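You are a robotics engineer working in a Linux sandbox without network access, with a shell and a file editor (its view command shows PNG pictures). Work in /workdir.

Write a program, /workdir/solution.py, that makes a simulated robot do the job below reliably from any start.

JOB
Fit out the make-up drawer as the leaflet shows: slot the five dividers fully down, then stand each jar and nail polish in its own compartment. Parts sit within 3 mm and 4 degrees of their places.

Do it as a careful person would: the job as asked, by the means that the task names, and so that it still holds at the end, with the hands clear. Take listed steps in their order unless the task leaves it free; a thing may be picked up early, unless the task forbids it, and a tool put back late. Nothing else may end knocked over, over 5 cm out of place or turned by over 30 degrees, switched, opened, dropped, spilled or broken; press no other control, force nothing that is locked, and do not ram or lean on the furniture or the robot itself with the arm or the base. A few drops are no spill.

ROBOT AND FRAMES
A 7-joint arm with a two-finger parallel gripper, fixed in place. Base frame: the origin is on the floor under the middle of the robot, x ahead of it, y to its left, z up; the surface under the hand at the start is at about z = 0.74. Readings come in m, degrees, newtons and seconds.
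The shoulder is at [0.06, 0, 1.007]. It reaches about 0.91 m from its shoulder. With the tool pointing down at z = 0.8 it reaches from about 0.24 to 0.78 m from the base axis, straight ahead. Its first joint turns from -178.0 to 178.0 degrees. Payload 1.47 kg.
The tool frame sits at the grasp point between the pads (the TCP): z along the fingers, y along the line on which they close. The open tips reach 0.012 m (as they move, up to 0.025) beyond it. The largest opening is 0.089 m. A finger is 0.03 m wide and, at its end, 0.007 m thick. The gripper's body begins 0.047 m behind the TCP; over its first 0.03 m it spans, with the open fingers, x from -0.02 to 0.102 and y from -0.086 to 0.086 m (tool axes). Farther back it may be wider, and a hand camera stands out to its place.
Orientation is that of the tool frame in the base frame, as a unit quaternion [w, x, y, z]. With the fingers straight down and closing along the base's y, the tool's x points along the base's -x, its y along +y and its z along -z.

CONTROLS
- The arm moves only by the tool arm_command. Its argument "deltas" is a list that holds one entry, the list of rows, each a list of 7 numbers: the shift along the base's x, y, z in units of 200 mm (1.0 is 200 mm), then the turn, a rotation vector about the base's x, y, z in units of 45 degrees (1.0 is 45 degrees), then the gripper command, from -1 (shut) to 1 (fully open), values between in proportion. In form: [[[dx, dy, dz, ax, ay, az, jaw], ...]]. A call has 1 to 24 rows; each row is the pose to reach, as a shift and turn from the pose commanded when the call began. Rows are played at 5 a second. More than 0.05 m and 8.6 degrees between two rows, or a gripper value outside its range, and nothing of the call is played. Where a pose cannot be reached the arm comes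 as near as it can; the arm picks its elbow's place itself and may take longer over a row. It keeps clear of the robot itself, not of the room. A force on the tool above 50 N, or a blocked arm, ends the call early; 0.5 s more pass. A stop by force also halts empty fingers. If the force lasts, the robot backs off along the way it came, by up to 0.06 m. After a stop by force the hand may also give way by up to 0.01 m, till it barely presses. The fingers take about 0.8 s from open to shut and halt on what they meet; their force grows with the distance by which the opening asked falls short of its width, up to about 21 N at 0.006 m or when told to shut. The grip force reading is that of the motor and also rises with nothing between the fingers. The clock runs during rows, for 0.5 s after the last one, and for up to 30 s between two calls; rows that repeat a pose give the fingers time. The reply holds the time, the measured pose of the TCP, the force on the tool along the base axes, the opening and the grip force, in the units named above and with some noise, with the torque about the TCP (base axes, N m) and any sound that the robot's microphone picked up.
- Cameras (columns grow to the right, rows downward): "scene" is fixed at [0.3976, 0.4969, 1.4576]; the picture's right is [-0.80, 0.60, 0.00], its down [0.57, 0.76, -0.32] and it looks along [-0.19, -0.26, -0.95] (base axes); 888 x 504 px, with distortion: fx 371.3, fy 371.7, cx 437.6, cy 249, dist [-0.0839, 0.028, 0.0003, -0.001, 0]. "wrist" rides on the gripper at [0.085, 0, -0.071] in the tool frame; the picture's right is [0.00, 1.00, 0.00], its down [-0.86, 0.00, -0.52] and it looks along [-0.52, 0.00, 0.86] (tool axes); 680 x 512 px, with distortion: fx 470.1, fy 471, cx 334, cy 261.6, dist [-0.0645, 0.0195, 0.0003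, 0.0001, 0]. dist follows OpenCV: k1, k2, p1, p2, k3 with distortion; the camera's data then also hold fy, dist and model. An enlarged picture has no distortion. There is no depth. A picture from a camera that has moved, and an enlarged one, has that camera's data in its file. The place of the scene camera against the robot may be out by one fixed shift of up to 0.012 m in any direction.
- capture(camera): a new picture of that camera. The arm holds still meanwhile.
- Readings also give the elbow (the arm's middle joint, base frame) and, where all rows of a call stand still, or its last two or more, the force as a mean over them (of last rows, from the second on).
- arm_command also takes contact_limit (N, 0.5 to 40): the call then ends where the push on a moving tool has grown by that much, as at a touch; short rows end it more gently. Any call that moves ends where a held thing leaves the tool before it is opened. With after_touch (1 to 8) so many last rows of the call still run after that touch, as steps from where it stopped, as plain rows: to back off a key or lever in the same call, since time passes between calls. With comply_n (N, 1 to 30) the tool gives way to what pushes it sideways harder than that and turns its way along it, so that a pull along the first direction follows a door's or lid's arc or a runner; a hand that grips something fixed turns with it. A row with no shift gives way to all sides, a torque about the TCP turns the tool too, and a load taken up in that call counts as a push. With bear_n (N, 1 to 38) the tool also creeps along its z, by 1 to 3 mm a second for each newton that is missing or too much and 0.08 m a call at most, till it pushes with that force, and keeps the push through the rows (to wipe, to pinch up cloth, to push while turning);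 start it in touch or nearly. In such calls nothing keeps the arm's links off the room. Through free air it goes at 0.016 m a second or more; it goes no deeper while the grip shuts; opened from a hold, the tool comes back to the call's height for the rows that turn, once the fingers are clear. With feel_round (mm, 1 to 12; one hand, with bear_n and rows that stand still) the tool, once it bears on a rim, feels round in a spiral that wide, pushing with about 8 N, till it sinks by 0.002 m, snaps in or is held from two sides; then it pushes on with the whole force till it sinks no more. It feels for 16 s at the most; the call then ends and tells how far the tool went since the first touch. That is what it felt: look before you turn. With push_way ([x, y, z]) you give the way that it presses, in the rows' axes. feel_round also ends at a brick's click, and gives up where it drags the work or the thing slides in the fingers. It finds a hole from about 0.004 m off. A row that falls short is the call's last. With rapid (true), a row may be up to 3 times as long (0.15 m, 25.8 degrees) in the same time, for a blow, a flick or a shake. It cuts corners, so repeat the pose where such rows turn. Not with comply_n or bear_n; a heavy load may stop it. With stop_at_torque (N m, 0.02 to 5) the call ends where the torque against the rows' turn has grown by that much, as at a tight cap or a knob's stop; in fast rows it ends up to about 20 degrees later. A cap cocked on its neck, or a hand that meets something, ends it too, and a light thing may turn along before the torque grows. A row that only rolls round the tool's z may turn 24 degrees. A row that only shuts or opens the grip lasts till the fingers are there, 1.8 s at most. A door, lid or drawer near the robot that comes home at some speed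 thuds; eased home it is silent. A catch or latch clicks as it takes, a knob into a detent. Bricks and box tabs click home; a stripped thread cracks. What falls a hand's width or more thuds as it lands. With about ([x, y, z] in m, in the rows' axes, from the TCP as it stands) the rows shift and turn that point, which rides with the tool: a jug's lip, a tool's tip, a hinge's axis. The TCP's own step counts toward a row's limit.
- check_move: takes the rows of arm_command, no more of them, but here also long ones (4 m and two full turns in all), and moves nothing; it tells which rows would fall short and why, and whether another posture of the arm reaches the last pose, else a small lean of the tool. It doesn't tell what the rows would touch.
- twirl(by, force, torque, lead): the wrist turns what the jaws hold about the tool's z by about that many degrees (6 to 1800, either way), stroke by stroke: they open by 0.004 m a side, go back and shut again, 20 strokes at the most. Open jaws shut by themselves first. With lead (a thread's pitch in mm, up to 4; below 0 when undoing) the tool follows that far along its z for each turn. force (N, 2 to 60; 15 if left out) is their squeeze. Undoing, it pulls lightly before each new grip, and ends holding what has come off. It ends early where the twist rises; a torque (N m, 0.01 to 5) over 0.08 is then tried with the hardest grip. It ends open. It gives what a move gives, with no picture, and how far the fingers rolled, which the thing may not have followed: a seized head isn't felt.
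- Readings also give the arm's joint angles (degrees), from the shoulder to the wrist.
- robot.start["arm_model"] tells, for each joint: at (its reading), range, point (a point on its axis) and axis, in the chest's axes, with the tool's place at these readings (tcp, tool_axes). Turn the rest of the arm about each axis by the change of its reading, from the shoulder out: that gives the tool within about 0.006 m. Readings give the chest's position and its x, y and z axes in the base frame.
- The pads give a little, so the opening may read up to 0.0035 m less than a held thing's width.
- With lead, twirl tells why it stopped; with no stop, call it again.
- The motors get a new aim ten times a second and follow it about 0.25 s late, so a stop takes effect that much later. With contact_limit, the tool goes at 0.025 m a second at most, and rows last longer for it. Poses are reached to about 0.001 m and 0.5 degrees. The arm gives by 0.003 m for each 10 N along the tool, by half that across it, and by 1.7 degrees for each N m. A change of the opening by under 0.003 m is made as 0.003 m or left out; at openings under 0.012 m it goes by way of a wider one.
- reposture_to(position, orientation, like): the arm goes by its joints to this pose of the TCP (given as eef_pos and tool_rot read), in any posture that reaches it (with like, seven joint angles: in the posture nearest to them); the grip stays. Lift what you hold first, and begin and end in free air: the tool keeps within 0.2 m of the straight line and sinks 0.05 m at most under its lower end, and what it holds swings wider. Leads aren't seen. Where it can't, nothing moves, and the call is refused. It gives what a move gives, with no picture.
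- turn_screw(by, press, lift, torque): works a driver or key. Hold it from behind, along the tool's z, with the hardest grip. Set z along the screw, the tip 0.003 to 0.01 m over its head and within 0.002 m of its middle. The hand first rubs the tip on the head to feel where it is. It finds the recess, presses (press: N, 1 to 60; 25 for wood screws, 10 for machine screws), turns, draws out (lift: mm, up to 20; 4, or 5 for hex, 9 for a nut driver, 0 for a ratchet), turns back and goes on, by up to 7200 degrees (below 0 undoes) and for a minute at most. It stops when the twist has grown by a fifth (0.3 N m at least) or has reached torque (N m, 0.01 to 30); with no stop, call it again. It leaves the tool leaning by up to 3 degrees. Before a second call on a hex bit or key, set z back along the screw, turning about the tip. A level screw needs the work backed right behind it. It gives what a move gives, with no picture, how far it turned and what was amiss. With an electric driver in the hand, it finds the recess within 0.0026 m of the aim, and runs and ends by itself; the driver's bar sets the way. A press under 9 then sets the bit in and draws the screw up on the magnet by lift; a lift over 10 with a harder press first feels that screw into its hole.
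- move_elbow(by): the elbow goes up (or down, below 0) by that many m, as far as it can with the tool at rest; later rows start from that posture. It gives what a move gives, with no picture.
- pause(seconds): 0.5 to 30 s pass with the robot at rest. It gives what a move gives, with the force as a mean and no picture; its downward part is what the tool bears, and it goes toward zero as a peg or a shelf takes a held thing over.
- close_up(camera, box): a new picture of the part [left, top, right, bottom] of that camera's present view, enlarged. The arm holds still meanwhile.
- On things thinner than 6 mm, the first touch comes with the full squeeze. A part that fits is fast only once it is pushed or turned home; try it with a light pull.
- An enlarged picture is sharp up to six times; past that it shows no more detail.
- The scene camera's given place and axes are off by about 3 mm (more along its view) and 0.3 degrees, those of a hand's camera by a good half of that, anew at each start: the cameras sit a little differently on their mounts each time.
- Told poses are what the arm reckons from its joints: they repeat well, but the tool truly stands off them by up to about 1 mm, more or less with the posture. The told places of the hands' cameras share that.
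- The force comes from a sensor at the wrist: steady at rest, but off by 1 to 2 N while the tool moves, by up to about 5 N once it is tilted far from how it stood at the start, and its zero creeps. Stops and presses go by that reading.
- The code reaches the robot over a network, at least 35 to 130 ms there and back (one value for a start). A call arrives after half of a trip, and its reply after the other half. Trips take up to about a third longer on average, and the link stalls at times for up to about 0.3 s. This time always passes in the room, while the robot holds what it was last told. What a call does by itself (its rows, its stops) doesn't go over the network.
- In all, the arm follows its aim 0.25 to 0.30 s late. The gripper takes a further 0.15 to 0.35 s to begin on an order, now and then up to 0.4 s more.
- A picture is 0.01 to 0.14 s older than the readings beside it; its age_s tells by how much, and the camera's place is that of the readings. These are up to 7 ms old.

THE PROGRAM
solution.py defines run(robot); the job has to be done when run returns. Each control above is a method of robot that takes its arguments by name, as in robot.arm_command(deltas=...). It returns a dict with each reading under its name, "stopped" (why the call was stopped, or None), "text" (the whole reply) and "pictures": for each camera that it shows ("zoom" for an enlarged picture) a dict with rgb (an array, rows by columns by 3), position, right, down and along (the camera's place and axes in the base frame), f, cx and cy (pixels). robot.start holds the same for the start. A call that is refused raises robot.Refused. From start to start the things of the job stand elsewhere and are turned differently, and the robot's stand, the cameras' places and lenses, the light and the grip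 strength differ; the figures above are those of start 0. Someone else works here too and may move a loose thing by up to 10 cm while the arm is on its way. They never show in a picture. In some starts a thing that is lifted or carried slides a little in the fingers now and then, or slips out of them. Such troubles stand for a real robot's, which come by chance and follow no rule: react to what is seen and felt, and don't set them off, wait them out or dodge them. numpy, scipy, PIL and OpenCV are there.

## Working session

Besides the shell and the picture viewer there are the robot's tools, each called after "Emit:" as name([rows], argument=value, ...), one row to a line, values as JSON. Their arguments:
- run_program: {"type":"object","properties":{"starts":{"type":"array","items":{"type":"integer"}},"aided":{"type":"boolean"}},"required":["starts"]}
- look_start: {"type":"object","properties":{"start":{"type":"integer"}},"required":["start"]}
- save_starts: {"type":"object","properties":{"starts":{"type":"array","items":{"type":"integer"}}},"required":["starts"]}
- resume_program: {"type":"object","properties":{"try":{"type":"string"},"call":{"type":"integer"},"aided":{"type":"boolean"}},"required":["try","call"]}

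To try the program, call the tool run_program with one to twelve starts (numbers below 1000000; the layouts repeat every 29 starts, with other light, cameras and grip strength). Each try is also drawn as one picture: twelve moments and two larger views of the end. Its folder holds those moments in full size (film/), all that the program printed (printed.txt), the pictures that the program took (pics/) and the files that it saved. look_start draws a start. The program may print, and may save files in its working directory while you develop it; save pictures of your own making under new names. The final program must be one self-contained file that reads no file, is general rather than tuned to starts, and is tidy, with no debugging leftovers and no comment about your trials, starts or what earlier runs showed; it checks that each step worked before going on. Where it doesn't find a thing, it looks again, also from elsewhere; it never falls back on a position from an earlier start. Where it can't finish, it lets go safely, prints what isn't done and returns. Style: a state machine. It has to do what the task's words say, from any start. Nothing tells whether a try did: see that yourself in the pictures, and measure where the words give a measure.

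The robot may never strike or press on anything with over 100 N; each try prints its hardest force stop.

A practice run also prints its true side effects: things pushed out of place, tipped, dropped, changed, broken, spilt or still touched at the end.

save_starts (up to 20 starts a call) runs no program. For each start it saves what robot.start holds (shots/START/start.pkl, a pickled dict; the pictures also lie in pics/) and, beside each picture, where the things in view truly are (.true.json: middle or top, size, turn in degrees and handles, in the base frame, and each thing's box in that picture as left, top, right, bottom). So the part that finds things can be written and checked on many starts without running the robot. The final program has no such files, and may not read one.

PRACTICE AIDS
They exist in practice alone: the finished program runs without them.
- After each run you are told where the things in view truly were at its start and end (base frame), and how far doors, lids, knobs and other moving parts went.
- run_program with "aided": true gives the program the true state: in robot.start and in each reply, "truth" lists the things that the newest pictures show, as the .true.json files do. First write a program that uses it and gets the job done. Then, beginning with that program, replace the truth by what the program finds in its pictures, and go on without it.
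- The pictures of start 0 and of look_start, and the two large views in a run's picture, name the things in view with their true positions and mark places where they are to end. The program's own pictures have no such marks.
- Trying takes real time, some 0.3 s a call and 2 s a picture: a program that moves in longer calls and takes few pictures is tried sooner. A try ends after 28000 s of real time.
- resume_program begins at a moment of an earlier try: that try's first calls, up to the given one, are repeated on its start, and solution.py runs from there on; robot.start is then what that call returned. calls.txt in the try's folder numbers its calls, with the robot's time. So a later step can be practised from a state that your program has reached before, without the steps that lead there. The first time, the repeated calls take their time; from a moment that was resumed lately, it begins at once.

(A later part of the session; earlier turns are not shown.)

```bash
cd /workdir; cat dev/src/p5_plan.py
```

```text
# ---------------------------------------------------------------- planning how to take and set down

@dataclass
class Grasp:
    """The tool's pose in a part's frame, the width between the pads, and a penalty in units of clearance."""
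    tool: np.ndarray
    width: float
    dislike: float = 0.0


@dataclass
class Move:
    """An item's way to `target`. It is round, so one hold is two grasps: one there and one here."""
    taking: Grasp
    opening: float
    setting: Grasp
    target: np.ndarray
    final: bool
    slight: bool


RELEASE = 0.005
PITCHES = (0, 12, -12, 24, -24, -36, -45, 36, 45, -54, 54, -66, 66, -78, 78, -90, 90, -105, 105, 120, 135, 144)


def pad_grasp(anchor, width, pitch, inset, offset=0.0):
    """The pads meet the anchor point `inset` behind their tips and `offset` beside their middle."""
    axes = axes_from((np.cos(pitch), 0, np.sin(pitch)), (np.sin(pitch), 0, -np.cos(pitch)))
    return Grasp(make_pose(anchor - axes @ (offset, 0, tip_reach(width) - inset), axes), width)


def item_grasps(item, final):
    """Ways to hold an item, the most upright first. In the drawer it is held by its lid or cap."""
    low, high, radius = item.cylinders[-1]
    pitches = np.array(PITCHES) * DEG
    if item.kind != 'jar':
        for pitch in pitches:
            inset = 0.008 if abs(pitch) < 30 * DEG else 0.005
            height = low + 0.005 + inset * abs(np.cos(pitch)) + PAD_HALF * abs(np.sin(pitch))
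            yield pad_grasp(UP * height, 2 * radius, pitch, inset)
    elif final:
        for pitch, depth, offset in product(pitches[:3], (0.008, 0.005), (0, 0.0075, -0.0075, 0.011, -0.011)):
            yield pad_grasp(UP * (high - depth), 2 * radius, pitch, 0.005, offset)
    if not final:
        _, high, radius = item.cylinders[0]
        for inset, pitch in product((0.008, 0.003), pitches):
            yield pad_grasp(UP * high * (0.45 + 0.25 * np.cos(pitch)), 2 * radius, pitch, inset)
        _, length, radius = item.cylinders[-1]
        for depth in (radius + 0.004, 0.012, 0.007, 0.004):
            end_to_end = pad_grasp(UP * (radius - depth), length, 0.0, 0.0)
            yield Grasp(make_pose(UP * length / 2, turn((np.pi / 2, 0, 0))) @ end_to_end.tool, length)
        for pitch in pitches[abs(np.sin(pitches)) > 0.7]:
            yield pad_grasp(UP * (length - 0.003), 2 * radius, pitch, 0.002)


def backed(tool, distance):
    return shifted(tool, -tool[:3, 2] * distance)


def stand_off(tool):
    """The pose from which the tool closes in along its fingers."""
    return backed(tool, -0.05 / tool[2, 2])


def spins(pose, grasp):
    """The grasp turned about the axis of an item at a pose, in all ways that keep the hand above it."""
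    for angle in np.arange(0, 360, 15 if abs(pose[2, 2]) > 0.5 else 7.5) * DEG:
        spun = replace(grasp, tool=level_pose((0, 0, 0), angle) @ grasp.tool)
        axes = (pose @ spun.tool)[:3, :3]
        if axes[2, 2] < -np.cos(56 * DEG) and abs(axes[2, 1]) < 0.45:
            yield spun


class Planner:
    """Finds a grasp that suits both the place where an item is and a place where it can go.

    After failures it prefers other choices."""

    def __init__(self, arm, item, things, board, failures):
        self.arm, self.item, self.things, self.board = arm, item, things, board
        self.whims, self.boldness = np.random.default_rng(failures), min(failures, 3)
        self.clutter = Body(np.array([(0.38, -1, -0.01, 1, 1, 0.04, OTHER),
                                      (-1, -1, -0.01, -0.37, 1, 0.055, OTHER)]), board.pose)

    def room(self, tool, opening):
        """Clearance; all but the fingers also stays over whatever may lie beyond the board's ends."""
        skin = hand_points(round(opening, 3))
        above = self.clutter.distance(apply(tool, skin[skin[:, 2] < -0.04]))
        return min(clearance(tool, opening, self.things), above)

    def strain(self, tool):
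        """A small penalty for a turned wrist, a roll and leaning inward, in units of clearance."""
        values = self.arm.kinematics.polar(tool)
        whim = 0.0005 * self.boldness * self.whims.random()
        return 0.0003 * abs(values[3]) + 0.002 * values[5] + 0.015 * abs(tool[2, 1]) + whim

    def best(self, options, need):
        """Of options (room, dislike, tool, grasp), the best grasp with enough room and in reach."""
        for room, _, tool, grasp in sorted(options, key=lambda o: self.strain(o[2]) - o[0] + o[1]):
            if room >= need and self.arm.can_work_at(tool, stand_off(tool)):
                return grasp
        return None

    def taking(self, grasp, need):
        """The grasp's best turn at the item, and the widest opening that there is room for."""
        for play in (0.022, 0.012, RELEASE):
            opening, spare, options = grasp.width + play, (play - RELEASE) / 8, []
            for spun in spins(self.item.pose, grasp):
                tool = self.item.pose @ spun.tool
                room = min(0.01, self.room(tool, grasp.width))
                for distance in (0, 0.015, 0.03, 0.05):
                    if room >= need:
                        room = min(room, self.room(backed(tool, distance), opening) - spare)
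                options.append((room, 0.0, tool, spun))
            spun = self.best(options, need)
            if spun:
                return spun, opening
        return None

    def setting(self, grasp, target, need, taken, stiffness):
        """The grasp's best turn at a target; `stiffness` weighs against turning the hand on the way."""
        options = []
        for spun in spins(target, grasp):
            tool = target @ spun.tool
            room = min(0.008, *(self.room(shifted(tool, UP * d), grasp.width + RELEASE) for d in (0, 0.012)))
            options.append((room, stiffness * gap(tool, self.item.pose @ taken.tool)[1], tool, spun))
        return self.best(options, need)

    def plan(self, targets, final, need):
        """A move to one of the targets that leaves the hand the clearance `need`, or None."""
        slight = final and gap(self.item.pose, targets[0])[0] < 0.012
        need_there, stiffness = need if final else 0.004, 0.02 if slight else 0.0003
        grasps = list(item_grasps(self.item, final))
        shuffle = self.whims.random(len(grasps)) * (0 if final else 3 * self.boldness)
        for grasp in (grasps[k] for k in np.argsort(np.arange(len(grasps)) + shuffle)):
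            if any(next(spins(target, grasp), None) for target in targets):
                taken = self.taking(grasp, need)
                for target in targets if taken else ():
                    setting = self.setting(grasp, target, need_there, taken[0], stiffness)
                    if setting:
                        return Move(*taken, setting, target, final, slight)
        return None

    def free_spots(self):
        """Clear places on the board, the roomiest and nearest first."""
        rated = []
        for x, y in product(np.arange(-0.30, 0.301, 0.025), np.arange(-0.125, 0.126, 0.025)):
            spot = apply(self.board.pose, (x, y, 0))
            rim = (spot + UP * 0.035)[None]
            room = min(thing.distance(rim) for thing in self.things if thing is not self.board)
            if room > 0.055 and self.board.distance(rim) > 0.034 and 0.44 < np.hypot(*spot[:2]) < 0.66:
                effort = 0.1 * np.linalg.norm(spot - self.item.middle) + 0.3 * abs(np.hypot(*spot[:2]) - 0.52)
                rated.append((effort - min(room, 0.09) + 0.02 * self.boldness * self.whims.random(), spot))
        spots = []
        for _, spot in sorted(rated, key=lambda r: r[0]):
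            if all(np.linalg.norm(spot - other) > 0.06 for other in spots):
                spots.append(spot)
        return spots[:4]

    def lying_places(self, spots, standing):
        """Poses for the item on its side, top toward the robot, from which it can be stood up."""
        _, length, radius = self.item.cylinders[0]
        for swing, spot in product((45 * DEG, -45 * DEG, 0, 90 * DEG, -90 * DEG), spots):
            axis = -heading(np.arctan2(spot[1], spot[0]) + swing)
            pose = make_pose(spot + UP * radius - axis * length / 2, axes_from(UP, axis))
            if Planner(self.arm, self.item.at(pose), self.things, self.board, 0).plan(standing, False, 0.002):
                yield pose

    def is_blocked(self, place):
        """Whether other things leave the hand no room to set the item in its place."""
        return not any(self.setting(grasp, place, 0.0, grasp, 0.0) for grasp in item_grasps(self.item, True))

    def next_move(self, place):
        """Straight to its place; else upright onto a free spot; else laid there."""
        move = None
        if tilt_of(self.item.pose) < 2 * DEG:
            move = self.plan([place], True, 0.0015) or self.plan([place], True, 0.0)
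            if move or (self.item.pose[2, 3] < BOARD_Z + 0.002 and self.is_blocked(place)):
                return move
        spots = self.free_spots()
        standing = [make_pose(spot) for spot in spots]
        for need in (0.0015, 0.0, -0.002):
            move = (move or self.plan(standing, False, need)
                    or self.plan(list(islice(self.lying_places(spots, standing), 3)), False, need))
        return move


# ---------------------------------------------------------------- planning how to right a fallen divider

LEANS = np.array((0, 14, -14, 28, -28)) * DEG


@dataclass
class Meeting:
    """The open hand comes in to `entry` and shuts at `tool`. On the way between, it tips the divider up."""
    entry: np.ndarray
    tool: np.ndarray
    opening: float


@dataclass
class Rescue:
    """A fallen divider's way to `target`, where it stands or from where it can be stood up."""
    grasp: Grasp
    taking: Meeting
    setting: Meeting
    target: np.ndarray


def grasp_places(kind):
    """Places along a divider, leans toward its ends, and the hand's two ways round, with their dislike."""
    places = np.linspace(-0.485, 0.485, 13) * DIVIDER_LENGTH[kind]
    for x, lean, spin in product(places, LEANS, EITHER_WAY):
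        yield x, lean, spin, 0.04 * abs(x) + 0.006 * abs(lean)


def face_grasps(kind, bite):
    """Ways to hold a divider by its faces, so far below its upper edge."""
    for x, lean, spin, dislike in grasp_places(kind):
        grasp = pad_grasp(np.array([x, 0, DIVIDER_HEIGHT / 2 - bite]), DIVIDER_THICK, lean, 0.0)
        yield Grasp(grasp.tool @ spin, DIVIDER_THICK, dislike)


def edge_grasps(kind, inset):
    """Ways to pinch a divider across its height, from the side of its +y face."""
    for (x, lean, spin, dislike), roll in product(grasp_places(kind), (0, 20 * DEG, -20 * DEG)):
        width = DIVIDER_HEIGHT * np.cos(roll) + DIVIDER_THICK * abs(np.sin(roll))
        grasp = pad_grasp(np.array([x, 0, 0]), width, lean, inset + DIVIDER_HEIGHT / 2 * abs(np.sin(roll)))
        yield Grasp(make_pose(axes=turn((roll - np.pi / 2, 0, 0))) @ grasp.tool @ spin, width,
                    dislike + 0.004 * abs(roll))


def meetings(pose, grasp):
    """How the hand can come to a grasp of a divider at a pose. One that lies flat is tipped up on its far edge."""
    if grasp.width > DIVIDER_THICK:
        yield from (Meeting(pose @ grasp.tool, pose @ grasp.tool, grasp.width + play) for play in (0.012, 0.006))
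        return
    x, _, z = apply(grasp.tool, UP * tip_reach(grasp.width))
    edge, bite = make_pose(UP * DIVIDER_HEIGHT / 2), DIVIDER_HEIGHT / 2 - z
    for angle in np.array((0, 15, 28, 40) if abs(x) < 0.035 else (0, 15)) * DEG:
        tipped = pose @ invert(edge) @ make_pose(axes=turn((-np.sign(pose[2, 1]) * angle, 0, 0))) @ edge
        drop = apply(pose @ edge, (x, 0, -bite / 2 / np.cos(angle))) - apply(tipped @ edge, (x, 0, -bite / 2))
        opening = DIVIDER_THICK / np.cos(angle) + bite * np.tan(angle) + 0.008
        yield Meeting(shifted(tipped @ grasp.tool, drop), tipped @ grasp.tool, opening)


def corner_rests(kind):
    """Poses flat across a back corner of the drawer, the upper edge toward its inside, in its frame."""
    span = DIVIDER_LENGTH[kind] - 0.06
    for angle, side in product((45 * DEG, 32 * DEG, 58 * DEG), (-1, 1)):
        middle = np.add(INSIDE_HALF, WALL / 2) - span / 2 * heading(angle)[:2]
        inward = (-side * np.sin(angle), -np.cos(angle), 0)
        yield make_pose((side * middle[0], middle[1], WALL_TOP + DIVIDER_THICK / 2),
                        axes_from(np.cross(UP, inward), inward))


class RescuePlanner(Planner):
    """Finds a way to stand a fallen divider up, to lay it where that can be done, or to push it free."""
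    DEEP, SHALLOW, STROKE = 0.017, 0.010, 0.04

    def open_room(self, meeting, grasp):
        """The clearance of a meeting; none if the hand would lie too flat."""
        room = 0.006 if meeting.tool[2, 2] < -np.cos(56 * DEG) else -1.0
        stages = [(backed(meeting.entry, distance), meeting.opening) for distance in (0, 0.015, 0.03, 0.05)]
        for tool, opening in stages + [(meeting.tool, meeting.opening), (meeting.tool, grasp.width)]:
            if room >= 0:
                room = min(room, self.room(tool, opening))
        return room

    def options(self, poses, grasps, need):
        """The grasps at these poses that have room and are in reach, the best first, with how to meet them."""
        rated = []
        for pose, grasp in product(poses, grasps):
            for meeting in meetings(pose, grasp):
                room = self.open_room(meeting, grasp)
                if room >= need:
                    rated.append((grasp.dislike + 0.2 * self.strain(meeting.tool) - room / 2, pose, grasp, meeting))
                    break
        for _, pose, grasp, meeting in sorted(rated, key=lambda r: r[0]):
            if self.arm.can_work_at(meeting.tool, stand_off(meeting.entry)):
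                yield pose, grasp, meeting

    def way(self, pose, grasps, targets, need):
        targets = [target @ spin for target, spin in product(targets, EITHER_WAY)]
        for _, grasp, taking in self.options([pose], grasps, need):
            for target, _, setting in self.options(targets, [grasp], 0.002):
                return Rescue(grasp, taking, setting, target)
        return None

    def stands(self, kind):
        """Free places between the rack's blocks where a divider can stand."""
        face = box_skin((-DIVIDER_LENGTH[kind] / 2, 0, -0.01), (DIVIDER_LENGTH[kind] / 2, 0, 0.02), 0.01)
        poses = [self.board.pose @ shifted(rack_pose(x), (-0.017, y, 0))
                 for (_, x), y in product(RACK[::-1], (0, -0.03))]
        others = [thing for thing in self.things if thing is not self.board]
        return [pose for pose in poses if min(thing.distance(apply(pose, face)) for thing in others) > 0.03][:2]

    def next_rescue(self, kind, drawer):
        """By its upper edge to a stand; else across its height, or by its lower edge, to a rest."""
        pose = self.item.pose if self.item.pose[2, 1] > 0 else self.item.pose @ HALF_TURN
        stands = self.stands(kind)
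        middles = [grasp for grasp in face_grasps(kind, self.DEEP) if grasp.dislike < 0.0001]
        rests = [rest for rest in drawer.pose @ list(corner_rests(kind)) if self.way(rest, middles, stands, 0.002)]
        for need, bite, inset in ((0.002, self.DEEP, 0.005), (0.001, self.SHALLOW, 0.003),
                                  (0.0003, self.SHALLOW, 0.001)):
            ways = [(pose, face_grasps(kind, bite), stands), (pose, edge_grasps(kind, inset), rests),
                    (pose @ UPSIDE_DOWN, face_grasps(kind, bite), rests)]
            first = max(0, self.boldness - 1)
            for way in ways[first:] + ways[:first]:
                rescue = self.way(*way, need)
                if rescue:
                    return rescue
        return None

    def freeing_push(self, kind):
        """A push on one end, so that the other end comes to stick out."""
        pose, half, touches = self.item.pose, DIVIDER_LENGTH[kind] / 2, []
        for side, z, aside in product((-1, 1), np.linspace(-0.018, 0.018, 5), (0, -0.005, 0.005)):
            way = unit(-side * pose[:3, 0] * (1, 1, 0))
            ahead = apply(pose, (-side * half, 0, 0)) + way * np.linspace(0.01, self.STROKE, 7)[:, None]
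            if (abs(apply(invert(self.board.pose), ahead[-1])[1]) < BOARD_HALF[1] + 0.02
                    and min(thing.distance(ahead) for thing in self.things) > -0.002):
                touch = apply(pose, (side * half, 0, z)) + np.cross(UP, way) * aside
                touch[2] = max(touch[2] - 0.004, BOARD_Z + 0.0015)
                touches.append((touch, way, 0.1 * abs(z) + 0.3 * abs(aside) + 0.004 * way @ unit(touch)))
        return self.push(touches)

    def push(self, touches):
        """Where the shut fingers begin and end the best of some pushes (point, direction, dislike)."""
        rated = []
        for (touch, way, dislike), lean, spin in product(touches, LEANS, np.arange(4) * np.pi / 2):
            tool = pad_grasp(np.zeros(3), 0.0, lean, 0.0).tool @ level_pose((0, 0, 0), spin)
            run_up = 0.008 + (PAD_HALF if abs(np.cos(spin)) > 0.5 else 0.009)
            tool = make_pose(touch - way * run_up, axes_from(way, UP)) @ tool
            path = [shifted(tool, way * distance) for distance in np.linspace(0, self.STROKE + 0.008, 4)]
            room = min(0.004, *(self.room(stage, 0.0) for stage in path))
            if room > 0.0005 and clearance(tool, 0.0, [self.item]) > 0.001:
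                dislike += 0.01 * abs(lean) + 0.002 * abs(np.sin(spin)) + self.strain(tool) - room
                rated.append((dislike, tool, path[-1]))
        for _, start, end in sorted(rated, key=lambda r: r[0]):
            if self.arm.can_work_at(end, shifted(start, UP * 0.06)):
                return start, end
        return None
```

```bash
cd /workdir; cat dev/src/p1_base.py; cat dev/dv.py; cat dev/xdrop.py dev/x5.py; cat dev/lr.sh dev/build.sh dev/final.sh
```

```text
"""Fit out the make-up drawer: five dividers, then the jars, then the nail polishes.

Everything is found by fitting models of the parts to pictures. The job is a state
machine (class Job); each state checks its result and names the state that follows.
Lengths are in metres, angles in radians, poses are 4 x 4 matrices in the base frame.
"""
from dataclasses import dataclass, field, replace
from functools import cached_property, lru_cache
from itertools import combinations, islice, product

import cv2
import numpy as np
from scipy.optimize import least_squares, linear_sum_assignment
from scipy.spatial.transform import Rotation

DEG = np.pi / 180
UP = np.array([0.0, 0.0, 1.0])


# ---------------------------------------------------------------- geometry

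def unit(v):
    v = np.asarray(v, float)
    return v / np.maximum(np.linalg.norm(v, axis=-1, keepdims=True), 1e-12)


def wrap(angle):
    return (angle + np.pi) % (2 * np.pi) - np.pi


def turn(vector):
    return cv2.Rodrigues(np.asarray(vector, float))[0]


def turn_vector(matrix):
    return Rotation.from_matrix(matrix).as_rotvec()


def make_pose(place=(0, 0, 0), axes=np.eye(3)):
    pose = np.eye(4)
    pose[:3, :3], pose[:3, 3] = axes, place
    return pose


def level_pose(place, yaw):
    return make_pose(place, turn(UP * yaw))


def axes_from(x, z):
    """Axes with the given z, and with x as near as it can be to the given one."""
    z = unit(z)
    x = unit(x - z * (np.asarray(x) @ z))
    return np.column_stack([x, np.cross(z, x), z])


def apply(pose, points):
    return np.asarray(points, float) @ pose[:3, :3].T + pose[:3, 3]


def invert(pose):
    return make_pose(-pose[:3, :3].T @ pose[:3, 3], pose[:3, :3].T)


def nudge(pose, change):
    """The pose shifted by change[:3] and turned by change[3:], in its own axes."""
    return pose @ make_pose(change[:3], turn(change[3:]))


def shifted(pose, shift):
    return make_pose(pose[:3, 3] + shift, pose[:3, :3])


HALF_TURN = level_pose((0, 0, 0), np.pi)
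EITHER_WAY = (np.eye(4), HALF_TURN)
UPSIDE_DOWN = make_pose(axes=turn((np.pi, 0, 0)))


def yaw_of(pose):
    return np.arctan2(pose[1, 0], pose[0, 0])


def tilt_of(pose):
    return np.arccos(np.clip(pose[2, 2], -1, 1))


def gap(a, b):
    """Distance and angle between two poses."""
    return (np.linalg.norm(a[:3, 3] - b[:3, 3]),
            np.linalg.norm(turn_vector(a[:3, :3].T @ b[:3, :3])))


def heading(yaw):
    return np.array([np.cos(yaw), np.sin(yaw), 0.0])


# ---------------------------------------------------------------- the parts

TABLE_Z = 0.740
BOARD_Z = 0.749
BOARD_HALF = (0.350, 0.180)

# The drawer's frame: under the middle of its inside, x to the right, y to the back.
INSIDE_HALF = (0.132, 0.097)
WALL, LINER, SLOT = 0.012, 0.004, 0.005
FLOOR_TOP, LINER_TOP, WALL_TOP, FRONT_TOP = 0.006, 0.050, 0.068, 0.078
SLOTS_X = (-0.065, 0.0, 0.065)
SLOTS_Y = (-0.032, 0.032)
COMPARTMENTS = list(product((-0.0975, -0.0325, 0.0325, 0.0975), (-0.064, 0.0, 0.064)))

DIVIDER_LENGTH = {'long': 0.263, 'short': 0.193}
DIVIDER_HEIGHT, DIVIDER_THICK, CHAMFER = 0.040, 0.004, 0.002
NOTCHES = {'long': (1, SLOTS_X), 'short': (-1, SLOTS_Y)}  # from above, from below
RACK = (('long', -0.325), ('long', -0.291),
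        ('short', -0.257), ('short', -0.223), ('short', -0.189))

# Turned things: rings (height, radius) of the coloured body, then of the black cap.
SHAPES = {'jar': (((0.0, 0.0238), (0.001, 0.0245), (0.055, 0.0245), (0.056, 0.0235)),),
          'nail polish': (((0.0005, 0.0176), (0.0015, 0.0179), (0.0255, 0.0179), (0.032, 0.009)),
                          ((0.032, 0.0081), (0.060, 0.0081), (0.061, 0.0073)))}
GLOSS = {'jar': 0.0, 'nail polish': 0.0008}  # how near its outline a body shows no colour
GROOVE_Z = 0.037
ITEMS = (('pink', 'jar'), ('yellow', 'jar'), ('blue', 'jar'),
         ('teal', 'nail polish'), ('purple', 'nail polish'), ('red', 'nail polish'))

WHITE, WOOD, GREEN, OTHER = range(4)


@dataclass(eq=False)
class Body:
    """A rigid thing made of boxes: rows of low corner, high corner and material."""
    boxes: np.ndarray
    pose: np.ndarray

    def at(self, pose):
        return replace(self, pose=pose)

    def hit(self, eye, rays):
        """How far each ray goes until it meets the thing, and the material there."""
        origin, local = apply(invert(self.pose), eye), rays @ self.pose[:3, :3]
        inverse = 1 / np.where(abs(local) < 1e-9, 1e-9, local)[:, None]
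        a, b = (self.boxes[:, :3] - origin) * inverse, (self.boxes[:, 3:6] - origin) * inverse
        enter, leave = np.minimum(a, b).max(2), np.maximum(a, b).min(2)
        enter[(enter > leave) | (enter < 0)] = np.inf
        return enter.min(1), self.boxes[enter.argmin(1), 6]

    def distance(self, points):
        """The least distance of some points from the thing."""
        local = apply(invert(self.pose), points)
        apart = np.maximum(self.boxes[:, :3] - local.max(0), local.min(0) - self.boxes[:, 3:6]).max(1)
        boxes = self.boxes[apart <= max(0.03, apart.min())]
        beyond = np.maximum(boxes[:, :3] - local[:, None], local[:, None] - boxes[:, 3:6])
        return (np.linalg.norm(np.maximum(beyond, 0), axis=2) + np.minimum(beyond.max(2), 0)).min()


@dataclass(eq=False)
class Turned:
    """A jar or a nail polish. Its frame lies in the middle of its foot, with z along its axis."""
    colour: str
    kind: str
    pose: np.ndarray

    def at(self, pose):
        return replace(self, pose=pose)

    @property
    def cylinders(self):
        """Low end, high end and radius of the body and of the cap."""
        return [(rings[0][0], rings[-1][0], rings[1][1]) for rings in SHAPES[self.kind]]

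    @property
    def middle(self):
        return apply(self.pose, UP * self.cylinders[0][1] / 2)

    def hit(self, eye, rays):
        origin, local = apply(invert(self.pose), eye), rays @ self.pose[:3, :3] + 1e-9
        slope = (local[:, :2] ** 2).sum(1)
        nearest = -(local[:, :2] @ origin[:2]) / slope
        distance = np.full(len(rays), np.inf)
        for low, high, radius in self.cylinders:
            square = nearest ** 2 - (origin[:2] @ origin[:2] - (radius + 0.002) ** 2) / slope
            half = np.sqrt(np.maximum(square, 0))
            ends = np.sort((np.array([[low], [high + 0.002]]) - origin[2]) / local[:, 2], axis=0)
            enter, leave = np.maximum(nearest - half, ends[0]), np.minimum(nearest + half, ends[1])
            distance = np.minimum(distance, np.where((enter < leave) & (enter > 0), enter, np.inf))
        return distance, np.full(len(rays), OTHER)

    def distance(self, points):
        x, y, z = apply(invert(self.pose), points).T
        beyond = np.array([(np.hypot(x, y) - radius, np.maximum(low - z, z - high))
                           for low, high, radius in self.cylinders])
        return (np.linalg.norm(np.maximum(beyond, 0), axis=1) + np.minimum(beyond.max(1), 0)).min()


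@lru_cache(maxsize=None)
def ring_points(rings, count=48):
    return np.array([radius * heading(angle) + z * UP for z, radius in rings
                     for angle in np.arange(count) * 2 * np.pi / count])


def corners(low, high):
    return np.array(list(product(*zip(low, high))), float)


def box_skin(low, high, spacing):
    counts = np.ceil(np.subtract(high, low) / spacing).astype(int) + 1
    points = np.array(list(product(*map(np.linspace, low, high, counts))))
    return points[(np.isclose(points, low) | np.isclose(points, high)).any(1)]


def drawer_boxes():
    a, b = INSIDE_HALF
    boxes = [(-a, -b, 0, a, b, FLOOR_TOP, WHITE),
             (-a - WALL, -b, 0, -a, b + WALL, WALL_TOP, WHITE),
             (a, -b, 0, a + WALL, b + WALL, WALL_TOP, WHITE),
             (-a, b, 0, a, b + WALL, WALL_TOP, WHITE),
             (-0.152, -b - WALL, 0, 0.152, -b, FRONT_TOP, WHITE),
             (-0.013, -b - WALL - 0.025, 0.026, 0.013, -b - WALL, 0.052, OTHER)]
    for y, (x0, x1) in product((-b, b - LINER), between_slots(a, SLOTS_X)):
        boxes.append((x0, y, FLOOR_TOP, x1, y + LINER, LINER_TOP, WOOD))
    for x, (y0, y1) in product((-a, a - LINER), between_slots(b, SLOTS_Y)):
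        boxes.append((x, y0, FLOOR_TOP, x + LINER, y1, LINER_TOP, WOOD))
    return np.array(boxes)


def between_slots(half, slots):
    ends = [-half] + [s + side * SLOT / 2 for s in slots for side in (-1, 1)] + [half]
    return list(zip(ends[::2], ends[1::2]))


def divider_boxes(kind):
    """A divider about its middle, with x along it and z up."""
    a, t, h = DIVIDER_LENGTH[kind] / 2, DIVIDER_THICK / 2, DIVIDER_HEIGHT / 2
    way, slots = NOTCHES[kind]
    spans = [(-a + CHAMFER, a - CHAMFER, 0, -h), (-a, a, 0, -h + CHAMFER)]
    for x0, x1 in between_slots(a, slots):
        spans += [(x0, x1, 0, h - CHAMFER), (x0 + CHAMFER, x1 - CHAMFER, 0, h)]
    return np.array([(x0, -t, min(way * z0, way * z1), x1, t, max(way * z0, way * z1), WOOD)
                     for x0, x1, z0, z1 in spans])


def board_boxes():
    a, b = BOARD_HALF
    boxes = [(-a, -b, TABLE_Z - BOARD_Z, a, b, 0, GREEN)]
    for (kind, x), side in product(RACK, (-1, 1)):
        y = side * (DIVIDER_LENGTH[kind] / 2 - 0.034)
        boxes.append((x - 0.009, y - 0.009, 0, x + 0.009, y + 0.009, 0.014, OTHER))
    return np.array(boxes)


def rack_pose(x):
    """Where a divider stands in its rack, in the board's frame."""
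    return level_pose((x, 0, DIVIDER_HEIGHT / 2), np.pi / 2)


def slot_poses(kind):
    """Where the dividers of a kind belong, in the drawer's frame."""
    z = FLOOR_TOP + DIVIDER_HEIGHT / 2
    if kind == 'long':
        return [level_pose((0, y, z), 0) for y in SLOTS_Y]
    return [level_pose((x, 0, z), np.pi / 2) for x in SLOTS_X]


def placed_boxes(boxes, pose):
    """Boxes carried over by a pose that turns them by right angles."""
    a, b = apply(pose, boxes[:, :3]), apply(pose, boxes[:, 3:6])
    return np.column_stack([np.minimum(a, b), np.maximum(a, b), boxes[:, 6]])

import sys,pickle,glob,json,os; sys.path.insert(0,'/workdir/dev')
from sol import *
from mont import mont
class Run:
    def __init__(self,d):
        self.d=d; self.start,self.calls=pickle.load(open(d+'/calls.pkl','rb')); self.log=open(d+'/log.txt').read()
        caps=[i for i,(n,k,r) in enumerate(self.calls) if isinstance(r,dict) and r['pictures']]
        files=sorted(f for f in glob.glob(d+'/pics/*.png') if not os.path.basename(f).startswith('000'))
        files.sort(key=lambda f:int(os.path.basename(f).split('_')[0]))
        self.files=dict(zip([c+1 for c in caps],files[len(files)-len(caps):]))
        import re
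        m=re.search(r'mounting \[(.*)\]',self.log)
        self.mounting=np.array(m.group(1).split(),float)*[1e-3,1e-3,1e-3,DEG,DEG,DEG] if m else np.zeros(6)
    WB=True
    def gains(self,cam):
        g=self.__dict__.setdefault('_g',{})
        if cam not in g: g[cam]=white_balance({'rgb':cv2.imread([self.files[n] for n in sorted(self.files) if cam in self.files[n]][0])[:,:,::-1]})
        return g[cam]
    def reading(self,n):
        k=n-1
        while not(isinstance(self.calls[k][2],dict) and 'eef_pos' in self.calls[k][2]): k-=1
        return self.calls[k][2]
    def tool(self,n):
        r=self.reading(n); w,x,y,z=r['tool_rot']; return make_pose(r['eef_pos'],Rotation.from_quat([x,y,z,w]).as_matrix())
    def truth(self,n): return self.calls[n-1][2].get('truth',[])
    def view(self,n):
        cam,p=list(self.calls[n-1][2]['pictures'].items())[0]
        v=View({**p,'rgb':cv2.imread(self.files[n])[:,:,::-1].copy()},self.gains('scene' if cam=='scene' else 'wrist') if Run.WB else 1.0)
        if cam=='wrist':
            v.correct(self.mounting)
            for (low,high),side in product(finger_boxes(self.reading(n)['gripper_width']),(1,-1)):
                v.hide(apply(self.tool(n),corners(np.subtract(low,0.001),np.add(high,0.001))*(1,side,1)))
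        return v
    def fitpose(self,tag,before=10**9):
        import re
        ms=[m for m in re.finditer(r'\[(\d+)\] %s (?:Fit|P)\(\[([^\]]*)\] yaw (\S+)'%tag,self.log) if int(m.group(1))<=before]
        m=ms[-1]; p=np.array(m.group(2).split(),float)/1e3
        return level_pose(p,float(m.group(3))*DEG)
def draw(view,fit=None,k=0,scale=1):
    im=view.rgb[:,:,::-1].astype(np.uint8).copy()
    im[view.hidden>0]//=2
    im=cv2.resize(im,None,fx=scale,fy=scale)
    for f in (fit if isinstance(fit,list) else [fit]):
      if f is not None:
        for m in f.marks:
            if m.view is view:
                for p,e in zip(m.pixels,m.misses(f.pose)):
                    cv2.circle(im,tuple(((p+.5)*scale-.5).round().astype(int)),1,(0,255,0) if abs(e)<1 else (0,0,255),-1)
    return im
import re
def scene_of(r,before=10**9,dividers=True):
    D=r.fitpose('drawer',before); D[2,3]=BOARD_Z; B=r.fitpose('board'); B[2,3]=BOARD_Z
    dr=Body(np.vstack([drawer_boxes()]+[placed_boxes(divider_boxes(k),p) for k in('long','short') for p in slot_poses(k) if dividers]),D)
    L=[]
    for m in re.finditer(r'leaflet P\(\[([^\]]*)\] yaw (\S+) tilt \S+ (\S+)',r.log):
        if float(m.group(3))>0.62: L.append(Body(np.array([(-CARD_HALF, 0, -0.1, CARD_HALF, CARD_HEIGHT, 0, OTHER)]),level_pose(np.array(m.group(1).split(),float)/1e3,float(m.group(2))*DEG)@CARD))
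    return dr,Body(board_boxes(),B),L
def truths(r,upto=10**9):
    T={}
    for n,(name,kw,x) in enumerate(r.calls,1):
        if n<=upto and isinstance(x,dict) and x.get('pictures'):
            for t in x.get('truth',[]): T[t['name']]=t
    return T

def arm_of(r):
    class R: start=r.start
    a=Arm(R); L=scene_of(r)[2]
    m=[m for m in re.finditer(r'leaflet P\(\[([^\]]*)\] yaw (\S+) tilt \S+ (\S+)',r.log) if float(m.group(3))>0.62][0]
    P=level_pose(np.array(m.group(1).split(),float)/1e3,float(m.group(2))*DEG); a.free_radius=P[:3,3]@P[:3,1]-0.07
    return a

def all_runs(first=12):
    seen=set()
    for d in sorted(glob.glob('runs/[0-9]*_start*'),reverse=True):
        k=int(d.split('start')[1].split('_')[0])
        if k in seen or int(d[5:8])<first or not os.path.exists(d+'/calls.pkl'): continue
        r=Run(d)
        if 'board Fit' not in r.log and k not in (1,): continue
        seen.add(k); r.k=k; yield r


# ======== practice only: let go of a divider at a random moment
_play = Arm.play
_DROP = {'job': None, 'left': None, 'seen': set(), 'rng': None}


def _drop_play(self, path, **options):
    job = _DROP['job']
    if job and job.hold is not None and job.part in job.dividers:
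        k = job.dividers.index(job.part)
        if k in _DROP['which'] and k not in _DROP['seen']:
            rng = _DROP['rng']
            if _DROP['left'] is None:
                _DROP['left'] = int(rng.integers(4, 13) if rng.random() < 0.55 else rng.integers(13, 34))
            if _DROP['left'] < len(path):
                n = _DROP['left']
                _DROP['left'] = None
                _DROP['seen'].add(k)
                part = path[max(0, n - 19):n + 3]
                if n > 19:
                    _play(self, path[:n - 19])
                rows = [[*((p[:3, 3] - self.aim[:3, 3]) / 0.2), *(turn_vector(p[:3, :3] @ self.aim[:3, :3].T) / (45 * DEG)),
                         -1.0 if i < min(n, 19) - 1 else -0.72] for i, p in enumerate(part)]
                self.reading = self.robot.arm_command(deltas=[np.array(rows).tolist()])
                self.aim = self.pose
                self.asked = 0.012
                note('DROPPED', k, self.pose)
                return 'let go: the held thing left the tool'
            _DROP['left'] -= len(path)
    return _play(self, path, **options)


Arm.play = _drop_play
_init = Job.__init__


def _drop_init(self, robot):
    _init(self, robot)
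    _DROP['job'] = self
    _DROP['rng'] = rng = np.random.default_rng(int(robot.start['pictures']['scene']['rgb'].astype(np.int64).sum()))
    _DROP['which'] = WHICH(rng)


Job.__init__ = _drop_init
WHICH = lambda rng: {0, 1, 2, 3, 4}
Job.survey_items = lambda self: self.withdraw
Job.report = lambda self: print('dividers done', [d.done for d in self.dividers], self.troubles)
#!/bin/bash
# lr.sh dir: the rescue-related lines
grep -E "DROPPED|stray|TROUBLE|rescue|laid|gripped|seated|pressed|STOP|REFUSED|Error|shove" runs/$1/log.txt | grep -v "let go" | sed -E 's/ sig \[[^]]*\]//; s/ +/ /g; s/ T\[[^]]*\]//; s/\.[0-9]+ tilt/ tilt/g; s/([0-9]{2})\.[0-9]*/\1/g' | tail -n +${3:-1} | head -${2:-40} | cut -c1-${4:-230}
#!/bin/bash
# build.sh [dev]: join the parts; with "dev" add the logging wrapper
cd /workdir
cat dev/src/p*.py > dev/sol.py
cp dev/sol.py solution.py
if [ -n "$1" ]; then cat dev/wrap.py >> solution.py; fi
if [ -n "$2" ]; then cat "$2" >> solution.py; fi
python3 -m py_compile solution.py
#!/bin/bash
# join the parts and strip the logging
cd /workdir
cat dev/src/p*.py > dev/sol.py
python3 - <<'P'
import re
s=open('dev/sol.py').read()
s=s.replace('def note(*what):\n    pass\n\n\n','')
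s=re.sub(r'^ +note\(.*\)\n','',s,flags=re.M)
assert 'note(' not in s
open('solution.py','w').write(s)
P
python3 -m py_compile solution.py
```

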